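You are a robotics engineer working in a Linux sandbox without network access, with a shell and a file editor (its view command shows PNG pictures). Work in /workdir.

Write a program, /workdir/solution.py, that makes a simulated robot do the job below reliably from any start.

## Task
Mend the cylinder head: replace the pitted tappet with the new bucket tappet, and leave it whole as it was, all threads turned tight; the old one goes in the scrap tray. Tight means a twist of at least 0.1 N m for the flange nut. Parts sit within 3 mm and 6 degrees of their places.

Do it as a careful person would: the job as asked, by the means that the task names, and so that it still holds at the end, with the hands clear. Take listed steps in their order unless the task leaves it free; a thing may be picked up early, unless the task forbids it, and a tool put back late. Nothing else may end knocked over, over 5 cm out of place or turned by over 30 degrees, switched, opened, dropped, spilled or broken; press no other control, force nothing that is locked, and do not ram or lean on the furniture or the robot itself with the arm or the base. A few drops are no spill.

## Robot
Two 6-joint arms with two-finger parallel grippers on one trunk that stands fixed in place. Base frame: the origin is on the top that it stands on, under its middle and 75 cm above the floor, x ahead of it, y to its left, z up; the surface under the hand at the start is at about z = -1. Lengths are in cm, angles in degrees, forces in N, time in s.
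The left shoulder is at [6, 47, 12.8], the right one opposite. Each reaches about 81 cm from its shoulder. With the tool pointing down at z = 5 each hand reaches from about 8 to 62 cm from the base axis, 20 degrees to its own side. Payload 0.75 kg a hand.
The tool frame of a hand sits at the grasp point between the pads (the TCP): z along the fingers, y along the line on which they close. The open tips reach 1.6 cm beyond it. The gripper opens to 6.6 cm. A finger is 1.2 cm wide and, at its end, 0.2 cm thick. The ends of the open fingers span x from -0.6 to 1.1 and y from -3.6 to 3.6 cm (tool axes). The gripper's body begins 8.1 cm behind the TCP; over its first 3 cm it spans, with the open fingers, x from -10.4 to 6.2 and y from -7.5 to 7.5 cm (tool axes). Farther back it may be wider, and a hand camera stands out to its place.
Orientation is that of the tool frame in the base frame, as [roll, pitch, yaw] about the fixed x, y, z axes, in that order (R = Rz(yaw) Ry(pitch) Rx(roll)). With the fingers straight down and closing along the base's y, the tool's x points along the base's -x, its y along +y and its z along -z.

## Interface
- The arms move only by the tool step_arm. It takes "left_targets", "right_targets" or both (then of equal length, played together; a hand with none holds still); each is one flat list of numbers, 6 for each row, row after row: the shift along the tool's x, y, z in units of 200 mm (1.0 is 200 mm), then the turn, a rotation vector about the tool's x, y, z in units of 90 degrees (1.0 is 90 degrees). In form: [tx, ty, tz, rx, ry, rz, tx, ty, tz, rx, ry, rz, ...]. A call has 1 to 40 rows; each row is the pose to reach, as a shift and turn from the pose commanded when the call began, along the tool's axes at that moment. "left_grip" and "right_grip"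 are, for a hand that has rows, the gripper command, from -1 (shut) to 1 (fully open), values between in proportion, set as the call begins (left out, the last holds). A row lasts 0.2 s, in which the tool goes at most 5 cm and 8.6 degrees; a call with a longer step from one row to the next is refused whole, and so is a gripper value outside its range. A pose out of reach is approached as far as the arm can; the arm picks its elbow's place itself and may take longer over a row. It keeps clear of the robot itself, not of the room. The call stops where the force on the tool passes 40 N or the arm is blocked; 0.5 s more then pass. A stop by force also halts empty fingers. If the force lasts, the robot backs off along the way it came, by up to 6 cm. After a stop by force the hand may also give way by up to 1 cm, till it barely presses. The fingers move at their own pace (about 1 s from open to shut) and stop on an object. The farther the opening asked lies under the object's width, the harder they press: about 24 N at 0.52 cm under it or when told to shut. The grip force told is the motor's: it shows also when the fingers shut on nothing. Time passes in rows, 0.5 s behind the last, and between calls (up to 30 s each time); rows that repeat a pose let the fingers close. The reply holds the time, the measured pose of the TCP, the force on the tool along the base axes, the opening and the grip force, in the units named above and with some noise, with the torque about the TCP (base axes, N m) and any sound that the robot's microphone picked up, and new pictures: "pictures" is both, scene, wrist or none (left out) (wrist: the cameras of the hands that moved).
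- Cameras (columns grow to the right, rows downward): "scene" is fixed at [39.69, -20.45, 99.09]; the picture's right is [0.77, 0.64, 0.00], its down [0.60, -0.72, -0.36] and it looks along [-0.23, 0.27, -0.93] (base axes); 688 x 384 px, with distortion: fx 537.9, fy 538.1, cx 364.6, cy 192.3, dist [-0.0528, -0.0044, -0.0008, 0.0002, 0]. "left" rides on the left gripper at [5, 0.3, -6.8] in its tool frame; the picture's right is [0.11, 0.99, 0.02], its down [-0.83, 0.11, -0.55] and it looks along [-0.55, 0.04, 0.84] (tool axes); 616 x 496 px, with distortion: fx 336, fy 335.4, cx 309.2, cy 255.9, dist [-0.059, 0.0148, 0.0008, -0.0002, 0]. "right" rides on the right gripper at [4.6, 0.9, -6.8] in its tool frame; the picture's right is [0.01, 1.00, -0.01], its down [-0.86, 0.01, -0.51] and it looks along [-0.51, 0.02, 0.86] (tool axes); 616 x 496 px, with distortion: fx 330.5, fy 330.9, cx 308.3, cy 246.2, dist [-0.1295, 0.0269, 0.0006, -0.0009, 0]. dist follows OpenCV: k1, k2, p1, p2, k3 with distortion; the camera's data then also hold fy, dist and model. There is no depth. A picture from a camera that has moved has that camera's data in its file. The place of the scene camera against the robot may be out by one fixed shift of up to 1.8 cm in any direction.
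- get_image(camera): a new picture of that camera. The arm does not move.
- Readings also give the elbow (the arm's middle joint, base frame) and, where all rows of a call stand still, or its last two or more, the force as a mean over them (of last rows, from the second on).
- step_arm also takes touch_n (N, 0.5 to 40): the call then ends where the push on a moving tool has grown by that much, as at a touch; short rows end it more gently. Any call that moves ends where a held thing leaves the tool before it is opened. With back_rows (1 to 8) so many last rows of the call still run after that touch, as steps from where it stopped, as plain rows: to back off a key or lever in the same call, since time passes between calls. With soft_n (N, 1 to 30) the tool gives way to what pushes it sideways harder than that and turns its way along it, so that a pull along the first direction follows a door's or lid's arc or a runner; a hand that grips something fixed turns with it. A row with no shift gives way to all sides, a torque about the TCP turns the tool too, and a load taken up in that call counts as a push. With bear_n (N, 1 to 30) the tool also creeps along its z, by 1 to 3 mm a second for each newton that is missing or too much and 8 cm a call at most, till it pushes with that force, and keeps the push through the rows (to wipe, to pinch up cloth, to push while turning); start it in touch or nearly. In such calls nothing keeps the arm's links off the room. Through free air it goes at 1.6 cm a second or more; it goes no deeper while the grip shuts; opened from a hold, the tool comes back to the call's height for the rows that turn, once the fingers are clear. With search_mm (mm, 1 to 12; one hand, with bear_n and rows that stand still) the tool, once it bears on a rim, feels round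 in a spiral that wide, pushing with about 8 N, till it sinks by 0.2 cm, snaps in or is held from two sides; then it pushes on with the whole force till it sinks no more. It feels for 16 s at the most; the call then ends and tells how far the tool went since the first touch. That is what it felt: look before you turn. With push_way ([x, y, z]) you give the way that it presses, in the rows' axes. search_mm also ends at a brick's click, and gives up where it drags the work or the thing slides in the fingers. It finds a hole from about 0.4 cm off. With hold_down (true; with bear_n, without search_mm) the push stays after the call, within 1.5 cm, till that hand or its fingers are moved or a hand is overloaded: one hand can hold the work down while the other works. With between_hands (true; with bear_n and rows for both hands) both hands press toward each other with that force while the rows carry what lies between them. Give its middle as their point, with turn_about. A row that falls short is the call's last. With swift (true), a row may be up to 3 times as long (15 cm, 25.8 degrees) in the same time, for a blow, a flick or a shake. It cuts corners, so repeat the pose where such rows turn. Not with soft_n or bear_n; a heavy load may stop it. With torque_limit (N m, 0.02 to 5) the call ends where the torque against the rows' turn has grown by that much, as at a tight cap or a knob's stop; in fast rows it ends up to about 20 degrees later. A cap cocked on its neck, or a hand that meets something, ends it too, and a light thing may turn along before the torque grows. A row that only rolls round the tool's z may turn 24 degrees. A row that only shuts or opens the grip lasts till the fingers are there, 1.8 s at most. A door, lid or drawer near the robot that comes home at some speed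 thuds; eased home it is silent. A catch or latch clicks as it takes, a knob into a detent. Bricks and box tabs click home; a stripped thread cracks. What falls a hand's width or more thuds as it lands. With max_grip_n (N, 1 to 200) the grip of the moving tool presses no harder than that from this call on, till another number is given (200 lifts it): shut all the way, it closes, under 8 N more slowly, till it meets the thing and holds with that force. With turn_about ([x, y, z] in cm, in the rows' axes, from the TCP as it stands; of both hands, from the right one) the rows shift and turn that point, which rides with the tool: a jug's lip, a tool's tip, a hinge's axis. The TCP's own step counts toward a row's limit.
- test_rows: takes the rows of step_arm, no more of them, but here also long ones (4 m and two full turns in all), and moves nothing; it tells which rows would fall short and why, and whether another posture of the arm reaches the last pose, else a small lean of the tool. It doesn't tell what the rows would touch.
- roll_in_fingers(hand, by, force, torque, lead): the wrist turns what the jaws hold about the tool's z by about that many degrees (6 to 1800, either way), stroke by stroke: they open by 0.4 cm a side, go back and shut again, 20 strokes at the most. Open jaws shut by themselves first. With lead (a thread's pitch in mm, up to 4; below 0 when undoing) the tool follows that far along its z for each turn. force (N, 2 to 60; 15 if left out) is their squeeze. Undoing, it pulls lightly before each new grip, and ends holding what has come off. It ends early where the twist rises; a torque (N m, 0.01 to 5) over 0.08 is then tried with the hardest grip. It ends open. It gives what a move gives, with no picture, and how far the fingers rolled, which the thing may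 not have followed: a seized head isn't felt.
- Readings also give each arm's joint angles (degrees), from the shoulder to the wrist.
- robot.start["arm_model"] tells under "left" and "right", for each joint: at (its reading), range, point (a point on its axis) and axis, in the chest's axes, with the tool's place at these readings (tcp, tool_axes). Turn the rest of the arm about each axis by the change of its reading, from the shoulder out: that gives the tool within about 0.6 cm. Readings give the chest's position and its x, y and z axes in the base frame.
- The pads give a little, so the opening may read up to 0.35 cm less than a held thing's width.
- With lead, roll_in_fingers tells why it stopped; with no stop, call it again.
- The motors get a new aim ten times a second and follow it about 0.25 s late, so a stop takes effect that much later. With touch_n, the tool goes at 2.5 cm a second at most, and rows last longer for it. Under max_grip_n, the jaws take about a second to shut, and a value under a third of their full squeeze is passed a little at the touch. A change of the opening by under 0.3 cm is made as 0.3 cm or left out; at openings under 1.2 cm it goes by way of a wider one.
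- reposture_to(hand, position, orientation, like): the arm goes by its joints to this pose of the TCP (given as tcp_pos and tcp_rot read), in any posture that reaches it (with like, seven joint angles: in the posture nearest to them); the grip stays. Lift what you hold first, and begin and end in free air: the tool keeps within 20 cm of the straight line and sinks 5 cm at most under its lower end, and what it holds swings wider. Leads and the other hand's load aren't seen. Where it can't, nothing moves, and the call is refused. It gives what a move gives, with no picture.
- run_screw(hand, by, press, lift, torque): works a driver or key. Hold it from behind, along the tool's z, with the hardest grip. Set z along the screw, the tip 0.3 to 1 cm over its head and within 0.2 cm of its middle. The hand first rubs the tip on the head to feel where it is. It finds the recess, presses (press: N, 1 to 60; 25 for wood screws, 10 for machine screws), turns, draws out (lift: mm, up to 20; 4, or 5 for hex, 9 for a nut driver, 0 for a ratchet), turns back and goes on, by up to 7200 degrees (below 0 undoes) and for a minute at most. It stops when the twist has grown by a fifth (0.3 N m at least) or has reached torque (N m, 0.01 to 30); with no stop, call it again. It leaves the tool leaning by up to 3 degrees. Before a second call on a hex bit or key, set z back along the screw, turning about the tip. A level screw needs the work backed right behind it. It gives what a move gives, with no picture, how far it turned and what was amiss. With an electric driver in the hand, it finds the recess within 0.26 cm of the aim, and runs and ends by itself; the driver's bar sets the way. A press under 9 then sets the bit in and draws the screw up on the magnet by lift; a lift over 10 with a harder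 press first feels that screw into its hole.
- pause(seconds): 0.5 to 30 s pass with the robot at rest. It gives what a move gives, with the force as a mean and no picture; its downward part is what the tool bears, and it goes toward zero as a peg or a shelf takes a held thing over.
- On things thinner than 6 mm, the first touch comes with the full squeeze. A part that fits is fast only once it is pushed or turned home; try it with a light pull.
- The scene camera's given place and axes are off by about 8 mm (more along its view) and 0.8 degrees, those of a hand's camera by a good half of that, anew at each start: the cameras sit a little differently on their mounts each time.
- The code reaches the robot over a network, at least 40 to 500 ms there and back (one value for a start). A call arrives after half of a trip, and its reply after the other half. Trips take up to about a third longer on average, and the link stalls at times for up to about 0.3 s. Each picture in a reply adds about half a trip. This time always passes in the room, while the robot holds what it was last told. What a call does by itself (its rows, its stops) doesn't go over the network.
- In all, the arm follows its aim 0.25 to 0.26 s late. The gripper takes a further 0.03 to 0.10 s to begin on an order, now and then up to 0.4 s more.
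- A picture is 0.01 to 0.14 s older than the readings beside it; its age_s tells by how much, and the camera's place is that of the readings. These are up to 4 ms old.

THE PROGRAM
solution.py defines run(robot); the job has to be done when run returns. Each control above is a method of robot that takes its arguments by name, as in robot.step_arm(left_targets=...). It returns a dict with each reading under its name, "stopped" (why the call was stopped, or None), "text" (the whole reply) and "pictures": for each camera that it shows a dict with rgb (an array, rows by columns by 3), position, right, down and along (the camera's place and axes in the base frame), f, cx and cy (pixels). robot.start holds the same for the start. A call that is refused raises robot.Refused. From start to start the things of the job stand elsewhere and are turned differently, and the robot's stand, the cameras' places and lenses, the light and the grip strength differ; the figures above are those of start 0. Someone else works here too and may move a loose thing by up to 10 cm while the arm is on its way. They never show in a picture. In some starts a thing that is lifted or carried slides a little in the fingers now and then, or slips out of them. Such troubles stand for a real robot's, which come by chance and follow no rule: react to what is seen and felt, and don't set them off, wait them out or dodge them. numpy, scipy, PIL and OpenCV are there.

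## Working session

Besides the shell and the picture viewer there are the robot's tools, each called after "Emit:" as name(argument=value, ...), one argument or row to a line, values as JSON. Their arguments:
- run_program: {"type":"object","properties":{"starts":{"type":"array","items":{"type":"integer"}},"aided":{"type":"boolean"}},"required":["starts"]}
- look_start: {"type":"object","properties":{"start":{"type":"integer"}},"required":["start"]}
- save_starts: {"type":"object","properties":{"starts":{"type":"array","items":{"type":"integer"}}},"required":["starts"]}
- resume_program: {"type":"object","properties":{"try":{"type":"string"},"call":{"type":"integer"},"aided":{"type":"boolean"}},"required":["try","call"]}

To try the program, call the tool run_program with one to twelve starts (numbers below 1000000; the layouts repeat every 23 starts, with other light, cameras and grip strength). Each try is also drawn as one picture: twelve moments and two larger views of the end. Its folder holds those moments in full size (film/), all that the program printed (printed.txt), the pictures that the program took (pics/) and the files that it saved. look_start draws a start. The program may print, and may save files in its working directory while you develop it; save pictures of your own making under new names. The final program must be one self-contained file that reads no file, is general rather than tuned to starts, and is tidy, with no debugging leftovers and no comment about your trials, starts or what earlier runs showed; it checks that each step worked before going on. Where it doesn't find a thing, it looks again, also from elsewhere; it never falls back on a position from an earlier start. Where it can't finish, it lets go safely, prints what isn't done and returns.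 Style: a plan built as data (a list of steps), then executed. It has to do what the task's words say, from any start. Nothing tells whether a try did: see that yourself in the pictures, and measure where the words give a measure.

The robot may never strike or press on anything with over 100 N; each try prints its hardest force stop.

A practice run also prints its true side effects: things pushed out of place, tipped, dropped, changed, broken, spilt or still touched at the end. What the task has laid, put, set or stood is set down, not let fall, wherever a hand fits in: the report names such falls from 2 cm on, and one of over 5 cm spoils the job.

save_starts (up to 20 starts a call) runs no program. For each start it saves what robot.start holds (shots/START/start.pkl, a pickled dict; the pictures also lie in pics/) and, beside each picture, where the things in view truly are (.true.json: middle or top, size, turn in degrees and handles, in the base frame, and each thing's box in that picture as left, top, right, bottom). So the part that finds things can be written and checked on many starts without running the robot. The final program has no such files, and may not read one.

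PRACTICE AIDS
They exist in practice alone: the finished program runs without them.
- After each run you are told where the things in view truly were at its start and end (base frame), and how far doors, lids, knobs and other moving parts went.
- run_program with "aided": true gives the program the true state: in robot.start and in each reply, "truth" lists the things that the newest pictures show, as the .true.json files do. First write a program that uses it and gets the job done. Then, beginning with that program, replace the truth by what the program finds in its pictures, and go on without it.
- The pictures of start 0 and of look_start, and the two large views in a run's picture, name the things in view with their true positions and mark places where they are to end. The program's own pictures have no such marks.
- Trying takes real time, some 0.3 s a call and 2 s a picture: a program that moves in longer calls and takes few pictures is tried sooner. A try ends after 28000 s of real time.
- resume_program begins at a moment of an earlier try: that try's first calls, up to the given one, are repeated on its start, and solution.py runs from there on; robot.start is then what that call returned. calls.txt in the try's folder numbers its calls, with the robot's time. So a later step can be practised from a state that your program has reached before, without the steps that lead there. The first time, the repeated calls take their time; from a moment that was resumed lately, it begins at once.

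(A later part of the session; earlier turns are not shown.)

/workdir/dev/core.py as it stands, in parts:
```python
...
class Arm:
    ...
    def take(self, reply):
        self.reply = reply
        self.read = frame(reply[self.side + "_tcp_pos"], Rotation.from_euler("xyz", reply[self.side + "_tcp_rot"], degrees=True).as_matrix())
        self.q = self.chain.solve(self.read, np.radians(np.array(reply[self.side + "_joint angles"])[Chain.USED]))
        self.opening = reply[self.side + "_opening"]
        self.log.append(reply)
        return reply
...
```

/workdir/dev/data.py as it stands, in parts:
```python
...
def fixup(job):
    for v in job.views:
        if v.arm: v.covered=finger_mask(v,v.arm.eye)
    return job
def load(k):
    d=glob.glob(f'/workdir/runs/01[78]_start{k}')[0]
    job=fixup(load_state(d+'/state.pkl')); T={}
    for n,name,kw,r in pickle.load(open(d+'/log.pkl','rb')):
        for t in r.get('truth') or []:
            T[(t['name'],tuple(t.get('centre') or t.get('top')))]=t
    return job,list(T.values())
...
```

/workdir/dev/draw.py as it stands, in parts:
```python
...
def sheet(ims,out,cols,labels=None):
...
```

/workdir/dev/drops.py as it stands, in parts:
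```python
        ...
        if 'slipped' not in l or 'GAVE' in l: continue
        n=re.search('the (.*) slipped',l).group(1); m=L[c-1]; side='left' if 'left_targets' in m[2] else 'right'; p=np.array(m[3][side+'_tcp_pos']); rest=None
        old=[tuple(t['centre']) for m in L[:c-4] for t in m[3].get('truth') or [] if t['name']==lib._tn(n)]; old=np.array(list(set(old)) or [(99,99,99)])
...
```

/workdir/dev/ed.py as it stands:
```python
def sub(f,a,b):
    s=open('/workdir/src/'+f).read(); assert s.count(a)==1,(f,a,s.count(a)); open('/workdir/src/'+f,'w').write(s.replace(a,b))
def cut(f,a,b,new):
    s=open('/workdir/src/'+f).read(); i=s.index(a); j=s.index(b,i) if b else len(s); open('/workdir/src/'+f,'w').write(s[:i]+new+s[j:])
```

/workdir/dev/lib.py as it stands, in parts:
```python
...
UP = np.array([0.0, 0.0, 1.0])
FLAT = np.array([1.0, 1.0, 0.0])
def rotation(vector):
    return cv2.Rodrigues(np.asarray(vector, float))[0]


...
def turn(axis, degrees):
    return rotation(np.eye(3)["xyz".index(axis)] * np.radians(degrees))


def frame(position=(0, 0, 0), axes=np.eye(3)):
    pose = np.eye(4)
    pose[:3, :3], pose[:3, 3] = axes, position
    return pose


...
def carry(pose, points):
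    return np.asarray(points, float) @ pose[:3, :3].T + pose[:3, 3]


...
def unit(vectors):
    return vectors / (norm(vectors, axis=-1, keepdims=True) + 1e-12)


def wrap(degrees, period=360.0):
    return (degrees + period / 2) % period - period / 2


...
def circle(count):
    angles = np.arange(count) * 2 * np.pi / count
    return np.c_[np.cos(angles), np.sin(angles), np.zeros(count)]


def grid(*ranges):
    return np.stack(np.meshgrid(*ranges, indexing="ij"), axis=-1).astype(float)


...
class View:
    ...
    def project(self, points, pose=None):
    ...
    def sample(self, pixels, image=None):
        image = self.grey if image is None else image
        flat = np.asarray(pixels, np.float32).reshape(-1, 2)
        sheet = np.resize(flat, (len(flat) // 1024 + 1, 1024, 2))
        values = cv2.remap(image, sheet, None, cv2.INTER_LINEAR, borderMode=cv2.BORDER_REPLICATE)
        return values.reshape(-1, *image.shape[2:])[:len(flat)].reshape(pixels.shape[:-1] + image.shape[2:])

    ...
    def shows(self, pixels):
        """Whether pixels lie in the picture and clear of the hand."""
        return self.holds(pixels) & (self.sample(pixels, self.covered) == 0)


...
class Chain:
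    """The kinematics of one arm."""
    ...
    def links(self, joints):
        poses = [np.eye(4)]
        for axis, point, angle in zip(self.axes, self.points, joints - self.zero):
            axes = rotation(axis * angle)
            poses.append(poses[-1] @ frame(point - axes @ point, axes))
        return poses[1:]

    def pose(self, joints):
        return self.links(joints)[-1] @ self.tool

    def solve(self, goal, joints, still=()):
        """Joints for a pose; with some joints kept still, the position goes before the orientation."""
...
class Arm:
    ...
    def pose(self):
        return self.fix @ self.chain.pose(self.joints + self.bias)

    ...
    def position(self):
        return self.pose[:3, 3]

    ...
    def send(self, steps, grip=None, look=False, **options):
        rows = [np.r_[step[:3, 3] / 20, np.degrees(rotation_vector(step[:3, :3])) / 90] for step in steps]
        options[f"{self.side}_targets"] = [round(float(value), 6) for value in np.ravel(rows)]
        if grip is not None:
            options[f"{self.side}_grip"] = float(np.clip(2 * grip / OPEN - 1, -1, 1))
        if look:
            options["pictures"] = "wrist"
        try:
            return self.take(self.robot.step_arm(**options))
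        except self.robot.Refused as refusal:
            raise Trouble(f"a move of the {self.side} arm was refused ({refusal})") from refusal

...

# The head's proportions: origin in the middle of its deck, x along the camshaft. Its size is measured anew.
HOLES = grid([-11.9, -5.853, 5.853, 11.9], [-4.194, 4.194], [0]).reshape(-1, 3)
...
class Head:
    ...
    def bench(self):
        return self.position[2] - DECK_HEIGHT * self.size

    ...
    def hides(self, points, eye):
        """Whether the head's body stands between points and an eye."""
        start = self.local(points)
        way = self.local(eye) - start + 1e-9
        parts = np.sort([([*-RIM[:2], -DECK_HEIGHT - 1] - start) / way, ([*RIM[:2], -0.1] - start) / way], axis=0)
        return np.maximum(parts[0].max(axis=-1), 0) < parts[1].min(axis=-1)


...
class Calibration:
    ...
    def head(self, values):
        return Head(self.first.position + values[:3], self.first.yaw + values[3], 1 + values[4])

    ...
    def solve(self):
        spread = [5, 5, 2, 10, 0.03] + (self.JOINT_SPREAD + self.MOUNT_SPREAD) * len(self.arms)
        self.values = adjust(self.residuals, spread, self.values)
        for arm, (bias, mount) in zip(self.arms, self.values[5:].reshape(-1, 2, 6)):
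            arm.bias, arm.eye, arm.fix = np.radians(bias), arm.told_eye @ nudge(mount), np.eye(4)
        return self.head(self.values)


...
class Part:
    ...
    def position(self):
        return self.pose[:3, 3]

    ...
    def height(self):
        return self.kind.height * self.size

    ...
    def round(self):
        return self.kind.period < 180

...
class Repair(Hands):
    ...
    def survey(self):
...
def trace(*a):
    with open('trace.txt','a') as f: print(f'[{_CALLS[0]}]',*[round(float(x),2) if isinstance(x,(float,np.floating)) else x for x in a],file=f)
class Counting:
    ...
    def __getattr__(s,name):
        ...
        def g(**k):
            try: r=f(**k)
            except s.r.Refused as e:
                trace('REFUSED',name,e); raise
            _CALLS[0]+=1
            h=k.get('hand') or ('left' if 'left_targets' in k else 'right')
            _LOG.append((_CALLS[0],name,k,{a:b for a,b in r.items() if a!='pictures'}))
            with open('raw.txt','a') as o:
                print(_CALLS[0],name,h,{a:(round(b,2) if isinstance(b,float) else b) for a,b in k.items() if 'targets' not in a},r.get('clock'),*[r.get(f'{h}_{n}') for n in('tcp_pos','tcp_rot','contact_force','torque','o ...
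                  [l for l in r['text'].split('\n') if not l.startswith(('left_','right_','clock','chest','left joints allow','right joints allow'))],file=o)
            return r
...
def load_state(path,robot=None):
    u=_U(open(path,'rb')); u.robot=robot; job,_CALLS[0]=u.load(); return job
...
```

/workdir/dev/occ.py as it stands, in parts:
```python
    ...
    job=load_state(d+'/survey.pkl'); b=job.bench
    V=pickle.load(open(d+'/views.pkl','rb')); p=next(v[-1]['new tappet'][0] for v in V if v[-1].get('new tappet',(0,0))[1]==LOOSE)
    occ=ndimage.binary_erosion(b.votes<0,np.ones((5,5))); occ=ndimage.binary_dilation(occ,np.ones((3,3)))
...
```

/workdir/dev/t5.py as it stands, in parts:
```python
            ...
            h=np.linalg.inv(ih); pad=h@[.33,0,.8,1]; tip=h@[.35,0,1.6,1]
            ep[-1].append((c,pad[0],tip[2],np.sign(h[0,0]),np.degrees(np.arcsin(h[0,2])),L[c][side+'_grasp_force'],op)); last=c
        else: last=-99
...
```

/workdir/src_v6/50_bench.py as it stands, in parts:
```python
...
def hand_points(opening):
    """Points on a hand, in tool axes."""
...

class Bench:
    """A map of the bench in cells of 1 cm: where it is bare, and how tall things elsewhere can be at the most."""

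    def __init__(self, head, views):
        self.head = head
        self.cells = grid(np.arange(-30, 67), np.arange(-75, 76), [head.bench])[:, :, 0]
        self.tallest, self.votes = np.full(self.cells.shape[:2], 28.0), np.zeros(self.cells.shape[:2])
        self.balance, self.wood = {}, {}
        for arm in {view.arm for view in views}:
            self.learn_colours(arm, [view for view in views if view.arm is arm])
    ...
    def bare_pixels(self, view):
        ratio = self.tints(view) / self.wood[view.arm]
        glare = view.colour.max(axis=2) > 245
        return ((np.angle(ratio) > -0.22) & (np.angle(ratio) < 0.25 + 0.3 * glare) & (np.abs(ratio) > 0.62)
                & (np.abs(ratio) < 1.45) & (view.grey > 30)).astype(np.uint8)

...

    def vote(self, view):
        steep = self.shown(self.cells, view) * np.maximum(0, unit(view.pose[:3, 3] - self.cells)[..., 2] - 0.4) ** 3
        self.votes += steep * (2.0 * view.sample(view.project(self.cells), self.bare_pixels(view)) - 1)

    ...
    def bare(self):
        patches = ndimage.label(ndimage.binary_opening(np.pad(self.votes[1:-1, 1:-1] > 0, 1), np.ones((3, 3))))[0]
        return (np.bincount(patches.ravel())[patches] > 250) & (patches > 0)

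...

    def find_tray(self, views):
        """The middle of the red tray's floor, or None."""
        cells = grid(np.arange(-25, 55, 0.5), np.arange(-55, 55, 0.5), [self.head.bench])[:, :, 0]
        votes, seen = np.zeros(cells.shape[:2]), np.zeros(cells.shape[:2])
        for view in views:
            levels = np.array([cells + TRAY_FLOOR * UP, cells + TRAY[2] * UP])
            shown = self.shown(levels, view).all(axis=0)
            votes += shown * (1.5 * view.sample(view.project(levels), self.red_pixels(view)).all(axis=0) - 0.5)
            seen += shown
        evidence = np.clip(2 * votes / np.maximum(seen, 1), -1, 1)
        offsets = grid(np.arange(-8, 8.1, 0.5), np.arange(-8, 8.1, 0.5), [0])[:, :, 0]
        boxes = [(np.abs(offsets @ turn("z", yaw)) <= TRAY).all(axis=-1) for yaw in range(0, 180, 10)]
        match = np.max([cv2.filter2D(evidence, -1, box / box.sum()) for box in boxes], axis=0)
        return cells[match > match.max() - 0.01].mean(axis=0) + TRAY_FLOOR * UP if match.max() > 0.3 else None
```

```bash
cd /workdir/dev; python3 - <<'E'
from ed import *
sub('50_bench.py','''class Bench:
''','''class Leaflet:
    """The folded leaflet that stands on the bench like a tent, its printed side toward its own x."""
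    DEPTH, WIDTH, HEIGHT = 19.2, 42.0, 26.5

    def __init__(self, position, yaw, size):
        self.position, self.yaw, self.size = position, yaw, size

    def at(self, points):
        """Points that are given as parts of its depth, its width and its height."""
        return self.position + self.size * (points * [self.DEPTH, self.WIDTH, self.HEIGHT]) @ turn("z", self.yaw).T

    def page(self, count):
        """Points that are spread evenly over its printed side."""
        across, up = (grid(np.arange(count), np.arange(count)).reshape(-1, 2).T + 0.5) / count
        return self.at(np.c_[(1 - up) / 2, across - 0.5, up])

    def corners(self):
        return self.at(np.array([[x / 2, y, 1 - abs(x)] for x in (-1, 0, 1) for y in (-0.5, 0.5)]))

    def distance(self, points):
        x, y, z = np.moveaxis((points - self.position) @ turn("z", self.yaw) / self.size, -1, 0)
        outward, upward = unit(np.array([self.HEIGHT, self.DEPTH / 2]))
        return self.size * np.max([np.abs(x) * outward + (z - self.HEIGHT) * upward, np.abs(y) - self.WIDTH / 2,
                                   z - self.HEIGHT], axis=0)


class Bench:
''')
sub('50_bench.py','''    def vote(self, view):
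''','''    def print_pixels(self, view):
        """1 where a view shows print on paper, -1 where it shows bare bench and a little under 0 where it is plain."""
        bare = cv2.morphologyEx(self.bare_pixels(view), cv2.MORPH_OPEN, np.ones((15, 15)))
        paper = cv2.morphologyEx(view.grey, cv2.MORPH_CLOSE, np.ones((9, 9)))
        lines = (view.grey < 0.85 * paper) & (paper > np.median(view.grey[view.covered == 0]))
        return np.where(bare, -1, np.minimum(20 * cv2.blur(lines.astype(np.float32), (41, 41)) - 0.3, 1))

    def vote(self, view):
''')
sub('50_bench.py','''    def find_tray(self, views):
''','''    def find_leaflet(self, views):
        """The leaflet whose printed side covers the most print and the least bench in all views, or None."""
        def best(spots, yaws, sizes, count):
            fits = []
            for yaw, size in product(yaws, sizes):
                points = spots[:, None] + Leaflet(-self.cells[0, 0], yaw, size).page(count)
                scores = ndimage.map_coordinates(evidence, (points / [1, 1, 2]).T, order=1).mean(axis=0) * size ** 2
                fits.append((scores.max(), Leaflet(spots[scores.argmax()], yaw, size)))
            return max(fits, key=lambda fit: fit[0])

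        space = self.cells[:, :, None] + np.arange(0, 31, 2)[:, None] * UP
        evidence = np.zeros(space.shape[:3])
        for view in views:
            eye = view.pose[:3, 3]
            clear = view.shows(view.project(space)) & ~self.head.hides(eye + 100 * unit(space - eye), eye)
            evidence += clear * view.sample(view.project(space), self.print_pixels(view))
        rough = best(self.cells[::3, ::3].reshape(-1, 3), range(0, 360, 8), [1], 8)[1]
        steps = np.arange(-4, 4.1, 0.5)
        score, leaflet = best(rough.position + grid(steps, steps, [0]).reshape(-1, 3), rough.yaw + np.arange(-8, 9),
                              np.arange(0.91, 1.11, 0.03), 20)
        trace("leaflet", score, leaflet.position, leaflet.yaw, leaflet.size)
        self.score = score
        return leaflet

    def find_tray(self, views):
''')
E
cd ..; sh dev/build.sh; cd dev; cat > lf2.py <<'E'
from data import *
import sys,time
lib.trace=lambda *a:None
def true_leaflet(d):
    for n,name,kw,r in pickle.load(open(d+'/log.pkl','rb')):
        for t in r.get('truth') or []:
            if 'leaflet' in t['name']: return t
def one(d):
    job=fixup(load_state(d+'/survey.pkl')); k=int(d.split('start')[1])
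    t=true_leaflet(d) or true_leaflet(glob.glob(f'/workdir/runs/01[78]_start{k%23}')[0])
    t0=time.process_time(); L=job.bench.find_leaflet(job.views); dt=time.process_time()-t0
    if L is None: print(d[-11:],k%23,'NONE',t and t['centre']); return job,L,t
    print(d[-11:],k%23,'score %.2f'%getattr(job.bench,'score',0),L.position[:2],L.yaw,'%.2f'%L.size,*(['ERR',(L.position-t['centre'])[:2],round(wrap(L.yaw+90-t['yaw'])),'%.2f'%(L.size-t['size'][0]/42)] if t else []),'%.1fs'%dt,flush=True)
    return job,L,t
if __name__=='__main__':
    for d in sorted(glob.glob('/workdir/runs/0*_start*')):
        if os.path.exists(d+'/survey.pkl') and any(k in d for k in sys.argv[1:]): one(d)
E
python3 lf2.py 036_
```

```text
036_start69 0 score 1.63 [-10.5   3.5] 206 1.09 ERR [7.2 6.4] -156 0.15 4.9s
036_start76 7 score 2.05 [-8.5  5.5] 208 1.09 ERR [9.1 3.4] -163 0.05 5.3s
036_start77 8 score 1.73 [-10.5  -7.5] 151 1.09 ERR [ 6.3 -3.3] 158 0.10 5.4s
036_start80 11 score 2.09 [-7.  -3.5] 166 1.09 ERR [12.9 -1.9] 171 0.11 5.1s
036_start81 12 score 1.76 [-12.   5.] 211 1.09 ERR [8.  3.4] -155 0.07 4.9s
036_start82 13 score 1.91 [-6.5 -9.5] 208 1.09 ERR [9.2 6.5] -167 0.11 5.2s
036_start83 14 score 6.00 [ 35. -11.] 47 1.09 ERR [ 0.1 -5.4] -133 0.03 4.8s
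036_start84 15 score 1.71 [-9.   1.5] 155 1.09 ERR [ 7.9 -3.4] 155 0.06 4.6s
036_start85 16 score 7.24 [ 41. -25.] 60 1.09 ERR [ 2.3 -3.3] -122 0.13 4.4s
036_start86 17 score 1.36 [-14.    6.5] 196 1.09 ERR [4.7 8.1] -166 0.09 5.1s
036_start87 18 score 1.89 [-3.5  8.5] 182 1.09 ERR [15.6 -3.4] -177 0.09 4.9s
036_start90 21 score 6.44 [46.5  3. ] 95 1.00 ERR [  7.2 -10.6] -77 -0.03 5.3s
```

```bash
cd /workdir/dev; python3 - <<'E'
from ed import *
cut('50_bench.py','    def find_leaflet(self, views):','    def find_tray(self, views):','''    def find_leaflet(self, views):
        """The leaflet whose page, as it appears in the views, takes in the most print and the least else, or None."""
        def best(spots, yaws, sizes, count):
            fits = []
            for yaw, size in product(yaws, sizes):
                model = Leaflet(-self.cells[0, 0], yaw, size)
                facing = spots[unit((self.head.position - spots) * FLAT) @ model.normal > 0.5]
                if len(facing):
                    index = (facing[:, None] + model.page(count)) / [1, 1, 2]
                    scores = ndimage.map_coordinates(flux @ model.normal, index.T, order=1).mean(axis=0) * size ** 2
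                    fits.append((scores.max(), Leaflet(facing[scores.argmax()], yaw, size)))
            return max(fits, key=lambda fit: fit[0])

        space = self.cells[:, :, None] + np.arange(0, 31, 2)[:, None] * UP
        flux = np.zeros(space.shape)
        for view in views:
            eye, pixels = view.pose[:3, 3], view.project(space)
            clear = view.shows(pixels) & ~self.head.hides(eye + 100 * unit(space - eye), eye)
            weight = 1000 / np.maximum(norm(eye - space, axis=-1), 12) ** 3
            flux += (clear * weight * view.sample(pixels, self.print_pixels(view)))[..., None] * (eye - space)
        rough = best(self.cells[::3, ::3].reshape(-1, 3), range(0, 360, 8), [1], 8)[1]
        steps = np.arange(-5, 5.1, 0.5)
        score, leaflet = best(rough.position + grid(steps, steps, [0]).reshape(-1, 3), rough.yaw + np.arange(-8, 9),
                              np.arange(0.91, 1.11, 0.03), 20)
        trace("leaflet", score, leaflet.position, leaflet.yaw, leaflet.size)
        self.score = score
        return leaflet

''')
cut('50_bench.py','''    def __init__(self, position, yaw, size):
        self.position, self.yaw, self.size = position, yaw, size
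''','''    def at(self, points):''','''    def __init__(self, position, yaw, size):
        self.position, self.yaw, self.size = position, yaw, size
        self.normal = turn("z", yaw) @ self.SLOPE

''')
sub('50_bench.py','''    DEPTH, WIDTH, HEIGHT = 19.2, 42.0, 26.5
''','''    DEPTH, WIDTH, HEIGHT = 19.2, 42.0, 26.5
    SLOPE = unit(np.array([HEIGHT, 0, DEPTH / 2]))
''')
cut('50_bench.py','''        x, y, z = np.moveaxis((points - self.position)''','''

class Bench:''','''        x, y, z = np.moveaxis((points - self.at(UP)) @ turn("z", self.yaw), -1, 0)
        return np.max([np.abs(x) * self.SLOPE[0] + z * self.SLOPE[2], np.abs(y) - self.size * self.WIDTH / 2, z], axis=0)
''')
E
cd ..; sh dev/build.sh; cd dev; python3 lf2.py 036_; cat > lf3.py <<'E'
from lf2 import *
job,L,t=one('/workdir/runs/'+sys.argv[1]); ims=[]
T=Leaflet(np.array([*t['centre'][:2],job.head.bench]),t['yaw']-90,t['size'][0]/42)
for v in [job.views[int(i)] for i in sys.argv[2:]]:
    im=np.ascontiguousarray(v.colour[...,::-1].clip(0,255).astype(np.uint8)); e=job.bench.print_pixels(v)
    for M,c in((L,(0,0,255)),(T,(0,255,0))):
        C=M.corners()
        for a,b in((0,1),(2,3),(4,5),(0,2),(2,4),(1,3),(3,5)):
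            for p in v.project(np.linspace(C[a],C[b],60)):
                if p[0]>-900: cv2.circle(im,(int(p[0]),int(p[1])),2,c,-1)
    ims+=[cv2.resize(x,None,fx=.5,fy=.5,interpolation=cv2.INTER_AREA) for x in(im,cv2.cvtColor(((e*(v.covered==0)+1)*127).astype(np.uint8),cv2.COLOR_GRAY2BGR))]
sheet(ims,'/workdir/view/a.png',6)
E
python3 lf3.py 036_start82 1 4 6 8 11 17 20 21 24
```

```text
036_start69 0 score 0.57 [-19.5   0. ] 3 1.03 ERR [-1.8  2.9] 1 0.09 5.2s
036_start76 7 score 0.76 [-18.5   2. ] 11 1.06 ERR [-0.9 -0.1] 0 0.02 5.1s
036_start77 8 score 0.67 [-19.  -6.] 355 1.06 ERR [-2.2 -1.8] 2 0.07 5.0s
036_start80 11 score 0.73 [-20.5  -1. ] -4 0.97 ERR [-0.6  0.6] 1 -0.01 5.4s
036_start81 12 score 0.59 [-20.5   1.5] 7 1.03 ERR [-0.5 -0.1] 1 0.01 4.6s
036_start82 13 score 0.82 [-16.5 -15.5] 15 1.00 ERR [-0.8  0.5] 0 0.02 5.4s
036_start83 14 score 3.81 [37. -6.] 182 1.06 ERR [ 2.1 -0.4] 2 0.00 5.4s
036_start84 15 score 0.62 [-17.5   4.5] -2 1.03 ERR [-0.6 -0.4] -2 -0.00 5.1s
036_start85 16 score 3.78 [ 39.5 -21.5] 183 0.97 ERR [0.8 0.2] 1 0.01 5.1s
036_start86 17 score 0.41 [-22.5  -0.5] 7 1.03 ERR [-3.8  1.1] 5 0.03 5.1s
036_start87 18 score 0.67 [-20.  11.] -1 1.06 ERR [-0.9 -0.9] 0 0.06 5.0s
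036_start90 21 score 2.92 [41.5 13.5] 176 1.03 ERR [ 2.2 -0.1] 4 0.00 5.0s
036_start82 13 score 0.82 [-16.5 -15.5] 15 1.00 ERR [-0.8  0.5] 0 0.02 5.3s
```

View /workdir/view/a.png

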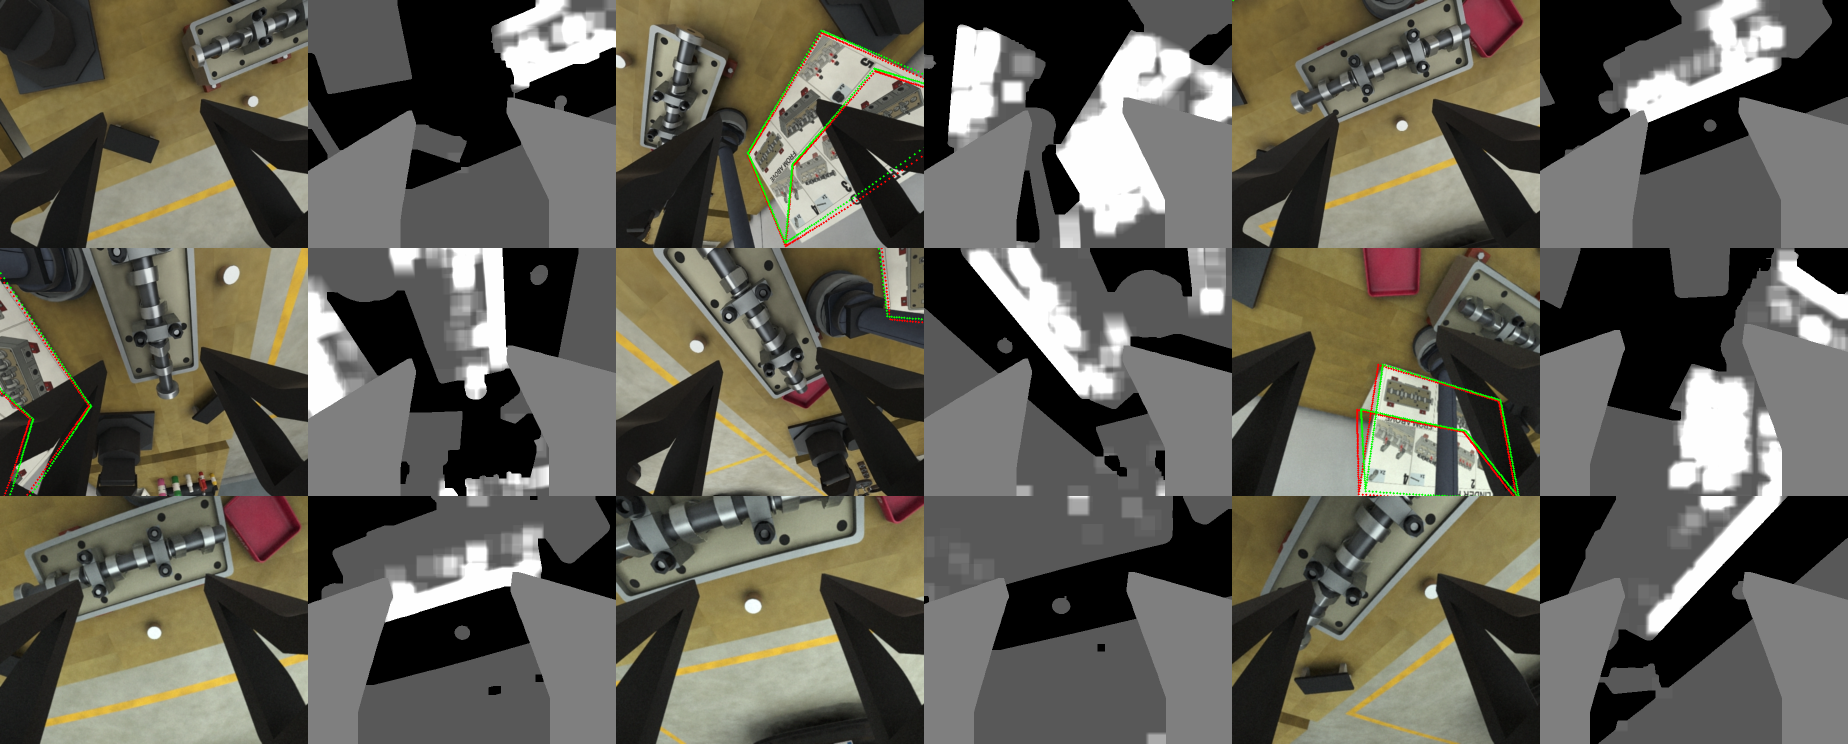

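```bash
cd /workdir/dev; python3 - <<'E'
from ed import *
sub('50_bench.py','''        return np.where(bare, -1, np.minimum(20 * cv2.blur(lines.astype(np.float32), (41, 41)) - 0.3, 1))
''','''        density = cv2.dilate(cv2.blur(lines.astype(np.float32), (41, 41)), np.ones((41, 41)))
        return np.where(bare, -1, np.minimum(20 * density - 0.3, 1))
''')
E
cd ..; sh dev/build.sh; cd dev; python3 lf2.py 036_ > /tmp/a.txt & python3 lf2.py 034_ 025_ > /tmp/b.txt; wait; cat /tmp/a.txt /tmp/b.txt; python3 lf3.py 036_start90 1 2 6 8 11 15 16 20 24
```

```text
036_start69 0 score 0.77 [-19.  -1.] 2 1.03 ERR [-1.3  1.9] 0 0.09 5.2s
036_start76 7 score 1.21 [-18.5   1.5] 11 1.09 ERR [-0.9 -0.6] 0 0.05 5.4s
036_start77 8 score 0.94 [-18.   -3.5] 354 1.06 ERR [-1.2  0.7] 1 0.07 5.3s
036_start80 11 score 0.96 [-20.5  -1. ] -4 1.03 ERR [-0.6  0.6] 1 0.05 5.2s
036_start81 12 score 0.89 [-20.5   1. ] 6 1.06 ERR [-0.5 -0.6] 0 0.04 5.4s
036_start82 13 score 1.10 [-16.5 -16.5] 14 1.09 ERR [-0.8 -0.5] -1 0.11 5.5s
036_start83 14 score 6.47 [34.5 -5.5] 179 1.06 ERR [-0.4  0.1] -1 0.00 5.5s
036_start84 15 score 0.86 [-17.5   4.5] -2 1.06 ERR [-0.6 -0.4] -2 0.03 5.5s
036_start85 16 score 5.09 [ 39. -21.] 184 0.97 ERR [0.3 0.7] 2 0.01 5.4s
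036_start86 17 score 0.66 [-20.   -1.5] 2 1.00 ERR [-1.3  0.1] 0 -0.00 5.4s
036_start87 18 score 0.93 [-20.   10.5] -2 1.09 ERR [-0.9 -1.4] -1 0.09 4.9s
036_start90 21 score 4.61 [40.5 14. ] 172 1.06 ERR [1.2 0.4] 0 0.03 5.1s
025_start23 0 score 0.15 [-19.5  -0.5] 2 1.06 ERR [-1.8  2.4] 0 0.12 5.1s
025_start24 1 score 3.63 [44. -3.] 176 1.03 ERR [0.6 0.5] 1 0.03 4.7s
025_start25 2 score 3.01 [52.  -8.5] 183 1.00 ERR [1.6 0.5] 0 0.03 4.4s
025_start26 3 score 5.81 [38. -4.] 173 1.09 ERR [-0.4 -0.5] -1 0.01 4.4s
025_start27 4 score 3.75 [ 45.5 -15.5] 168 0.97 ERR [0.8 0.3] 1 0.03 4.6s
025_start28 5 score 5.22 [41.5 -4. ] 187 0.94 ERR [0.5 0.2] 0 0.01 4.7s
025_start29 6 score 3.73 [47.5  4. ] 196 0.97 ERR [ 0.7 -0.2] -1 0.02 4.6s
025_start30 7 score 0.17 [-18.    2.5] 10 1.06 ERR [-0.4  0.4] -1 0.02 4.6s
025_start31 8 score 1.60 [15.5 -3.5] -8 1.09 ERR [32.3  0.7] -1 0.10 3.9s
025_start32 9 score 4.81 [42.5  4. ] 194 1.09 ERR [-0.4  0.6] 0 0.02 4.6s
025_start33 10 score 3.60 [ 45.5 -13. ] 175 1.06 ERR [1.4 0.9] 0 0.01 4.6s
025_start34 11 score 2.07 [15.5 -4. ] 0 1.09 ERR [35.4 -2.4] 5 0.11 3.7s
034_start69 0 score 0.18 [-19.   -1.5] 3 1.00 ERR [-1.3  1.4] 1 0.06 4.5s
034_start70 1 score 5.32 [43.5 -3.5] 174 1.03 ERR [0.1 0. ] -1 0.03 5.1s
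034_start71 2 score 3.28 [52.  -8.5] 183 1.00 ERR [1.6 0.5] 0 0.03 4.9s
034_start72 3 score 5.22 [38.  -3.5] 173 1.09 ERR [-0.4  0. ] -1 0.01 5.1s
034_start73 4 score 3.81 [ 45.5 -15. ] 169 0.94 ERR [0.8 0.8] 2 -0.00 5.1s
034_start74 5 score 5.46 [41.5 -4. ] 187 0.94 ERR [0.5 0.2] 0 0.01 5.4s
034_start75 6 score 2.98 [48.   4.5] 196 0.97 ERR [1.2 0.3] -1 0.02 5.0s
034_start76 7 score 0.49 [-18.    1.5] 11 1.09 ERR [-0.4 -0.6] 0 0.05 4.9s
034_start78 9 score 3.77 [43.   3.5] 193 1.09 ERR [0.1 0.1] -1 0.02 5.0s
034_start79 10 score 4.20 [ 45.  -13.5] 175 1.06 ERR [0.9 0.4] 0 0.01 5.0s
034_start80 11 score 1.21 [15.  -4.5] -5 1.09 ERR [34.9 -2.9] 0 0.11 4.3s
036_start90 21 score 4.61 [40.5 14. ] 172 1.06 ERR [1.2 0.4] 0 0.03 5.5s
```

View /workdir/view/a.png

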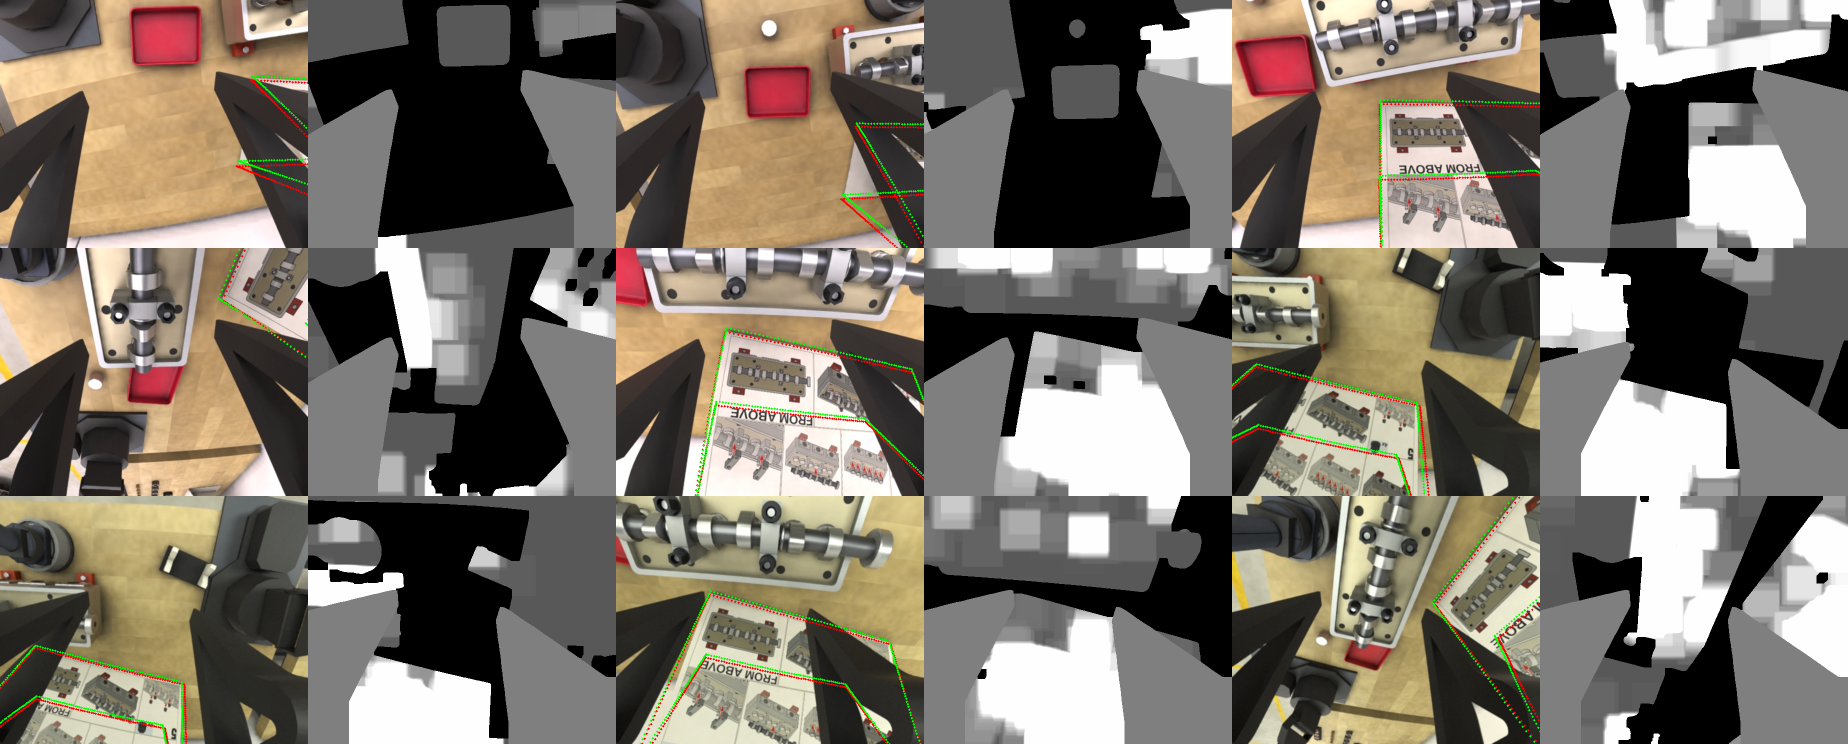

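```bash
cd /workdir/dev; python3 - <<'E'
from ed import *
sub('50_bench.py','''                facing = spots[unit((self.head.position - spots) * FLAT) @ model.normal > 0.5]
''','''                toward_head = (self.head.position - spots) * FLAT
                facing = spots[toward_head @ model.normal > np.maximum(14, norm(toward_head, axis=1) / 2)]
''')
sub('50_bench.py','''        self.score = score
        return leaflet
''','''        return leaflet if score > 0.12 else None
''')
E
cd ..; sh dev/build.sh; cd dev; cat > lf4.py <<'E'
from lf2 import *
def pose_of(r,h): return frame(r[h+'_tcp_pos'],Rotation.from_euler('xyz',r[h+'_tcp_rot'],True).as_matrix())
for name in sys.argv[1:]:
    d='/workdir/runs/'+name; job=load_state(d+'/survey.pkl'); L=pickle.load(open(d+'/log.pkl','rb')); V=pickle.load(open(d+'/views.pkl','rb'))
    t=true_leaflet(d); print('==',name)
    for prev,(n,_,kw,r) in zip(L[:-1],L[1:]):
        T=Leaflet(np.array([*t['centre'][:2],job.head.bench]),t['yaw']-90,t['size'][0]/42)
        h='left' if 'left_targets' in kw else 'right'; arm=job.arms[h=='left']; p=prev[3]
        J=np.radians(np.array(p[h+'_joint angles'])[Chain.USED]); P0=pose_of(p,h); D={}
        v=[x for x in V if x[0]<n and x[1]==h]; held=v and v[-1][6] and r[h+'_grasp_force']>5
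        for row in np.reshape(kw[h+'_targets'],(-1,6)):
            J=arm.chain.solve(P0@frame(row[:3]*20,rotation(np.radians(row[3:]*90))),J); links=arm.chain.links(J+arm.bias); P=links[-1]@arm.chain.tool
            H=hand_points(r[h+'_opening']); dist=T.distance(carry(P,H)); e,w=carry(links[2],arm.chain.points[2]),carry(links[4],arm.chain.points[4])
            c={'hand':(dist.min(),str(H[dist.argmin()]),P[:3,3].round().tolist()),'fore':(T.distance(np.linspace(e,w,12)).min()-4,)}
            if held and v[-1][6]=='camshaft': c['load']=(T.distance(carry(P@v[-1][7],job.parts['camshaft'].shape.points)).min(),P[:3,3].round().tolist())
            for k in c: D[k]=min(D.get(k,(99,)),c[k])
        t2=[x for x in r.get('truth') or [] if 'leaflet' in x['name']]; mv=norm(np.subtract(t2[0]['centre'],t['centre'])) if t2 else 0
        if min(x[0] for x in D.values())<.5 or mv>.15: print(n,h,{k:(round(x[0],1),*x[1:]) for k,x in D.items() if x[0]<3},'MOVED %.1f'%mv if mv>.15 else '')
        if t2: t=t2[0]
E
python3 lf4.py 025_start33 026_start37 028_start62 032_start68 022_start22 > /tmp/a.txt & python3 lf4.py 034_start72 034_start70 025_start24 028_start61 025_start26 > /tmp/b.txt; wait; cat /tmp/a.txt /tmp/b.txt | cut -c1-170
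```

```text
== 025_start33
143 right {'hand': (0.3, '[-10.4   0.   -8.1]', [28.0, -43.0, 1.0])} 
144 right {'hand': (0.3, '[-10.4   0.   -8.1]', [29.0, -43.0, 2.0])} 
145 right {'hand': (0.3, '[-10.4   0.   -8.1]', [28.0, -43.0, 2.0])} 
146 right {'hand': (0.3, '[-10.4   0.   -8.1]', [29.0, -43.0, 3.0])} 
225 right {'hand': (-0.6, '[-10.4  -2.6  -8.1]', [34.0, -45.0, 9.0])} 
226 right {'hand': (-0.6, '[-10.4  -2.6  -8.1]', [34.0, -45.0, 7.0])} 
227 right {'hand': (-0.5, '[-10.4  -2.6  -8.1]', [34.0, -45.0, 3.0])} 
228 right {'hand': (-0.5, '[-10.4  -2.6  -8.1]', [35.0, -45.0, 2.0])} 
229 right {'hand': (-0.4, '[-10.4  -2.6  -8.1]', [34.0, -45.0, 2.0])} 
230 right {'hand': (-0.5, '[-10.4  -2.6  -8.1]', [35.0, -45.0, 2.0])} 
231 right {'hand': (-0.3, '[-10.4  -2.6  -8.1]', [34.0, -45.0, 5.0])} 
269 right {'hand': (-0.0, '[-0.15 -1.04  1.6 ]', [41.0, -34.0, 29.0]), 'load': (-0.5, [37.0, -24.0, 29.0])} MOVED 6.5
327 right {'load': (-0.4, [41.0, -30.0, 29.0])} 
== 026_start37
129 right {'hand': (-0.1, '[-10.4  -2.6  -8.1]', [23.0, -32.0, 14.0])} 
174 right {'hand': (0.3, '[-10.4   2.6 -15. ]', [32.0, -39.0, 3.0])} 
175 right {'hand': (0.3, '[-10.4   2.6 -15. ]', [32.0, -39.0, 2.0])} 
176 right {'hand': (0.2, '[-10.4   2.6 -15. ]', [32.0, -39.0, 2.0])} 
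177 right {'hand': (0.0, '[-10.4   2.6 -15. ]', [33.0, -39.0, 3.0])} 
178 right {'hand': (0.2, '[-10.4   2.6 -15. ]', [32.0, -39.0, 2.0])} 
179 right {'hand': (0.0, '[-10.4   2.6 -15. ]', [33.0, -39.0, 3.0])} 
180 right {'hand': (0.3, '[-10.4   2.6 -11.5]', [32.0, -39.0, 8.0])} 
234 right {'hand': (0.4, '[-10.4   2.6  -8.1]', [37.0, -38.0, 21.0])} 
241 right {'hand': (-0.3, '[-10.4  -2.6  -8.1]', [32.0, -38.0, 18.0])} 
261 right {'hand': (0.1, '[0.85 1.24 1.6 ]', [37.0, -21.0, 29.0]), 'load': (-0.5, [31.0, -15.0, 29.0])} 
269 right {} MOVED 3.9
308 right {'hand': (-0.2, '[0.85 1.21 1.6 ]', [41.0, -28.0, 29.0]), 'load': (-0.5, [34.0, -17.0, 29.0])} 
320 right {'hand': (0.4, '[-10.4  -2.6  -8.1]', [36.0, -38.0, 20.0])} 
473 right {'hand': (0.1, '[-10.4  -2.6 -11.5]', [32.0, -39.0, 7.0])} 
474 right {'hand': (-0.5, '[-10.4   0.   -8.1]', [32.0, -39.0, 4.0])} 
475 right {'hand': (-0.4, '[-10.4   0.   -8.1]', [32.0, -39.0, 4.0])} 
476 right {'hand': (-0.3, '[-10.4   0.   -8.1]', [32.0, -39.0, 2.0])} 
477 right {'hand': (-0.5, '[-10.4   0.   -8.1]', [32.0, -39.0, 2.0])} 
478 right {'hand': (-0.6, '[-10.4   0.   -8.1]', [33.0, -39.0, 3.0])} 
479 right {'hand': (-0.4, '[-10.4   0.   -8.1]', [32.0, -39.0, 4.0])} 
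== 028_start62
359 left {'hand': (1.0, '[-1.41 -5.08 -2.  ]', [36.0, 4.0, 16.0])} MOVED 18.7
== 032_start68
147 right {'hand': (0.0, '[-10.4   2.6  -8.1]', [28.0, -33.0, 2.0])} 
148 right {'hand': (-0.2, '[-10.4   2.6  -8.1]', [28.0, -33.0, 2.0])} 
149 right {'hand': (0.1, '[-10.4   2.6  -8.1]', [28.0, -33.0, 2.0])} 
150 right {'hand': (-0.2, '[-10.4   2.6  -8.1]', [28.0, -33.0, 1.0])} 
151 right {'hand': (-0.1, '[-10.4   2.6  -8.1]', [29.0, -33.0, 2.0])} 
193 right {'hand': (-0.1, '[-10.4   2.6  -8.1]', [34.0, -33.0, 18.0])} 
194 right {'hand': (-0.0, '[-10.4   2.6 -15. ]', [34.0, -33.0, 3.0])} 
195 right {'hand': (0.1, '[-10.4   2.6  -8.1]', [34.0, -33.0, 1.0])} 
196 right {'hand': (-0.1, '[-10.4   2.6  -8.1]', [35.0, -33.0, 2.0])} 
197 right {'hand': (-0.1, '[-10.4   2.6  -8.1]', [34.0, -33.0, 1.0])} 
198 right {'hand': (-0.2, '[-10.4   2.6  -8.1]', [35.0, -32.0, 3.0])} 
199 right {'hand': (-0.2, '[-10.4   2.6  -8.1]', [34.0, -33.0, 5.0])} 
279 right {'hand': (-0.0, '[-10.4   2.6 -15. ]', [40.0, -39.0, -0.0]), 'fore': (2.0,)} 
348 right {'hand': (-3.2, '[-10.4   0.   -8.1]', [36.0, -27.0, 8.0]), 'fore': (2.5,)} MOVED 3.3
349 right {'hand': (-2.4, '[-10.4  -2.6  -8.1]', [39.0, -25.0, 9.0]), 'fore': (2.9,)} 
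350 right {'hand': (-1.4, '[-10.4  -2.6  -8.1]', [37.0, -25.0, 8.0])} 
== 022_start22
79 right {'hand': (0.2, '[-10.4   2.6  -8.1]', [28.0, -33.0, 1.0])} 
81 right {'hand': (0.5, '[-10.4   2.6  -8.1]', [28.0, -33.0, 1.0])} 
269 right {'hand': (2.0, '[-0.15 -1.05  1.6 ]', [37.0, -25.0, 30.0]), 'load': (0.2, [32.0, -19.0, 30.0])} 
323 right {'hand': (1.6, '[-0.71 -1.01  0.  ]', [37.0, -25.0, 29.0]), 'load': (-0.4, [32.0, -18.0, 29.0])} 
375 right {'hand': (-0.1, '[-10.4   2.6  -8.1]', [28.0, -33.0, 1.0])} 
376 right {'hand': (-0.1, '[-10.4   2.6  -8.1]', [28.0, -33.0, 1.0])} 
377 right {'hand': (0.1, '[-10.4   2.6  -8.1]', [28.0, -32.0, 3.0])} 
475 left {'hand': (-4.8, '[-10.4   2.6 -11.5]', [24.0, 1.0, 6.0]), 'fore': (1.6,)} MOVED 4.0
476 left {'hand': (-0.9, '[-10.4  -2.6 -15. ]', [24.0, 1.0, 7.0])} 
487 right {'hand': (0.3, '[-10.4   2.6  -8.1]', [21.0, -19.0, 6.0])} 
501 right {'hand': (-3.0, '[ 6.2  2.1 -6.2]', [37.0, -25.0, 6.0]), 'fore': (2.8,)} MOVED 1.3
502 right {'hand': (-1.4, '[ 1.57  5.08 -2.  ]', [31.0, -22.0, 6.0])} MOVED 1.4
503 right {'hand': (-0.4, '[0.85 3.29 1.6 ]', [31.0, -22.0, 7.0])} 
508 left {'hand': (0.0, '[-10.4  -2.6 -15. ]', [23.0, 1.0, 5.0])} 
540 left {'hand': (-0.1, '[-10.4  -2.6 -15. ]', [23.0, 2.0, 5.0])} 
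== 034_start72
208 right {'hand': (0.3, '[-10.4   2.6  -8.1]', [26.0, -35.0, 6.0])} 
209 right {'hand': (0.1, '[-10.4   2.6  -8.1]', [26.0, -35.0, 7.0])} 
210 right {'hand': (0.3, '[-10.4   2.6  -8.1]', [26.0, -35.0, 2.0])} 
211 right {'hand': (0.2, '[-10.4   2.6  -8.1]', [26.0, -35.0, 2.0])} 
212 right {'hand': (0.3, '[-10.4   2.6  -8.1]', [26.0, -35.0, 1.0])} 
213 right {'hand': (0.1, '[-10.4   2.6  -8.1]', [27.0, -35.0, 2.0])} 
214 right {'hand': (0.4, '[-10.4   2.6  -8.1]', [26.0, -35.0, 7.0])} 
310 right {'hand': (-0.2, '[-10.4  -2.6  -8.1]', [28.0, -35.0, 8.0])} 
311 right {'hand': (0.8, '[-10.4   2.6  -8.1]', [32.0, -37.0, 7.0])} MOVED 0.2
315 right {'hand': (0.8, '[-10.4   2.6  -8.1]', [33.0, -37.0, 2.0])} MOVED 0.2
333 right {'hand': (0.3, '[-2.07 -5.86 -4.4 ]', [30.0, -27.0, 22.0])} 
339 right {'hand': (0.1, '[-10.4  -2.6  -8.1]', [31.0, -35.0, 14.0])} MOVED 0.2
348 right {'hand': (1.0, '[-0.15 -1.25  1.6 ]', [36.0, -24.0, 30.0]), 'load': (0.1, [33.0, -20.0, 30.0])} 
355 right {'hand': (1.2, '[-10.4  -2.6  -8.1]', [24.0, -30.0, 16.0])} MOVED 0.5
397 right {'hand': (-0.2, '[ 0.85 -1.06  1.6 ]', [36.0, -24.0, 29.0]), 'load': (-0.6, [33.0, -20.0, 29.0])} MOVED 0.8
430 right {'hand': (0.1, '[-10.4  -2.6  -8.1]', [32.0, -35.0, 20.0])} 
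437 right {'hand': (0.4, '[-2.07 -6.55 -5.9 ]', [28.0, -26.0, 22.0])} 
651 right {'hand': (0.4, '[-10.4   0.   -8.1]', [26.0, -34.0, 10.0])} 
== 034_start70
41 right {'hand': (-1.0, '[-10.4  -2.6  -8.1]', [31.0, -14.0, 7.0])} 
42 right {'hand': (-0.2, '[-10.4  -2.6  -8.1]', [32.0, -13.0, 9.0])} 
297 right {'hand': (0.4, '[-10.4   2.6  -8.1]', [32.0, -33.0, 7.0])} 
298 right {'hand': (-0.3, '[-10.4   2.6  -8.1]', [32.0, -33.0, 5.0])} 
299 right {'hand': (-0.2, '[-10.4   2.6  -8.1]', [32.0, -33.0, 3.0])} 
300 right {'hand': (-0.1, '[-10.4   2.6  -8.1]', [32.0, -33.0, 3.0])} 
301 right {'hand': (0.0, '[-10.4   2.6  -8.1]', [32.0, -33.0, 2.0])} 
302 right {'hand': (-0.1, '[-10.4   2.6  -8.1]', [33.0, -33.0, 3.0])} 
303 right {'hand': (0.1, '[-10.4   2.6  -8.1]', [32.0, -33.0, 5.0])} 
374 right {'hand': (-0.3, '[-10.4   0.   -8.1]', [40.0, -35.0, 16.0])} MOVED 0.4
375 right {'hand': (0.4, '[-10.4   2.6 -15. ]', [40.0, -35.0, 3.0])} MOVED 0.2
379 right {'hand': (0.4, '[-10.4   2.6  -8.1]', [40.0, -35.0, 4.0])} 
403 right {'load': (0.1, [30.0, -37.0, 19.0])} 
442 right {'hand': (0.5, '[-10.4   2.6  -8.1]', [31.0, -31.0, 11.0])} 
465 right {'hand': (0.4, '[-10.4   2.6  -8.1]', [40.0, -35.0, 3.0])} 
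658 right {'hand': (0.3, '[-10.4   2.6  -8.1]', [32.0, -33.0, 6.0])} 
659 right {'hand': (0.4, '[-10.4   2.6  -8.1]', [31.0, -33.0, 5.0])} 
661 right {'hand': (0.4, '[-10.4   2.6  -8.1]', [32.0, -33.0, 4.0])} 
665 right {'hand': (0.4, '[-10.4   2.6  -8.1]', [32.0, -33.0, 3.0])} 
== 025_start24
342 right {'hand': (1.0, '[-0.15 -1.19  1.6 ]', [40.0, -24.0, 29.0]), 'load': (0.1, [38.0, -22.0, 29.0])} 
382 right {'hand': (0.5, '[-10.4  -2.6  -8.1]', [31.0, -33.0, 9.0])} 
390 right {'hand': (-0.1, '[-0.15 -1.21  1.6 ]', [40.0, -24.0, 27.0]), 'load': (-0.7, [37.0, -19.0, 27.0])} MOVED 0.8
== 028_start61
412 right {'hand': (-4.0, '[-3.5 -7.5 -8.1]', [-7.0, -7.0, 7.0]), 'fore': (2.0,)} MOVED 0.4
413 right {'hand': (-2.6, '[-3.5 -7.5 -8.1]', [-7.0, -7.0, 9.0])} 
414 right {'hand': (-3.6, '[-3.5 -7.5 -8.1]', [-6.0, -7.0, 6.0]), 'fore': (2.1,)} MOVED 0.4
415 right {'hand': (-3.1, '[-3.5 -7.5 -8.1]', [-6.0, -6.0, 3.0]), 'fore': (2.6,)} MOVED 0.8
416 right {'hand': (-2.8, '[-10.4  -2.6  -8.1]', [-6.0, -6.0, 5.0])} 
417 right {'hand': (-2.7, '[-10.4  -2.6  -8.1]', [-6.0, -6.0, 4.0])} 
418 right {'hand': (-2.5, '[-10.4  -2.6  -8.1]', [-6.0, -6.0, 4.0])} 
419 right {'hand': (-2.8, '[-10.4  -2.6  -8.1]', [-6.0, -6.0, 2.0])} MOVED 0.3
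420 right {'hand': (-2.6, '[-10.4  -2.6  -8.1]', [-6.0, -6.0, 3.0])} 
421 right {'hand': (-2.2, '[-10.4  -2.6  -8.1]', [-6.0, -6.0, 4.0])} 
422 right {'hand': (-2.1, '[-10.4  -2.6  -8.1]', [-6.0, -6.0, 4.0])} 
== 025_start26
242 right {'hand': (0.2, '[-10.4  -2.6  -8.1]', [31.0, -35.0, 20.0])} 
248 right {'hand': (1.0, '[-10.4   2.6  -8.1]', [32.0, -37.0, 5.0])} MOVED 0.4
266 right {'hand': (0.3, '[-10.4  -2.6  -8.1]', [32.0, -33.0, 20.0])} 
280 right {'hand': (0.7, '[-0.15 -1.12  1.6 ]', [35.0, -25.0, 30.0]), 'load': (-0.1, [30.0, -19.0, 30.0])} 
287 right {'hand': (2.1, '[-10.4  -2.6  -8.1]', [22.0, -27.0, 16.0])} MOVED 0.2
317 right {'hand': (0.3, '[-10.4   2.6  -8.1]', [32.0, -35.0, 18.0])} 
325 right {'hand': (-0.2, '[-0.15 -1.26  1.6 ]', [35.0, -25.0, 29.0]), 'load': (-0.6, [31.0, -18.0, 29.0])} MOVED 19.4
326 right {'load': (-0.2, [24.0, -13.0, 30.0])} 
345 right {'hand': (2.1, '[-2.07 -7.21 -7.4 ]', [19.0, -10.0, 22.0])} MOVED 12.7
```

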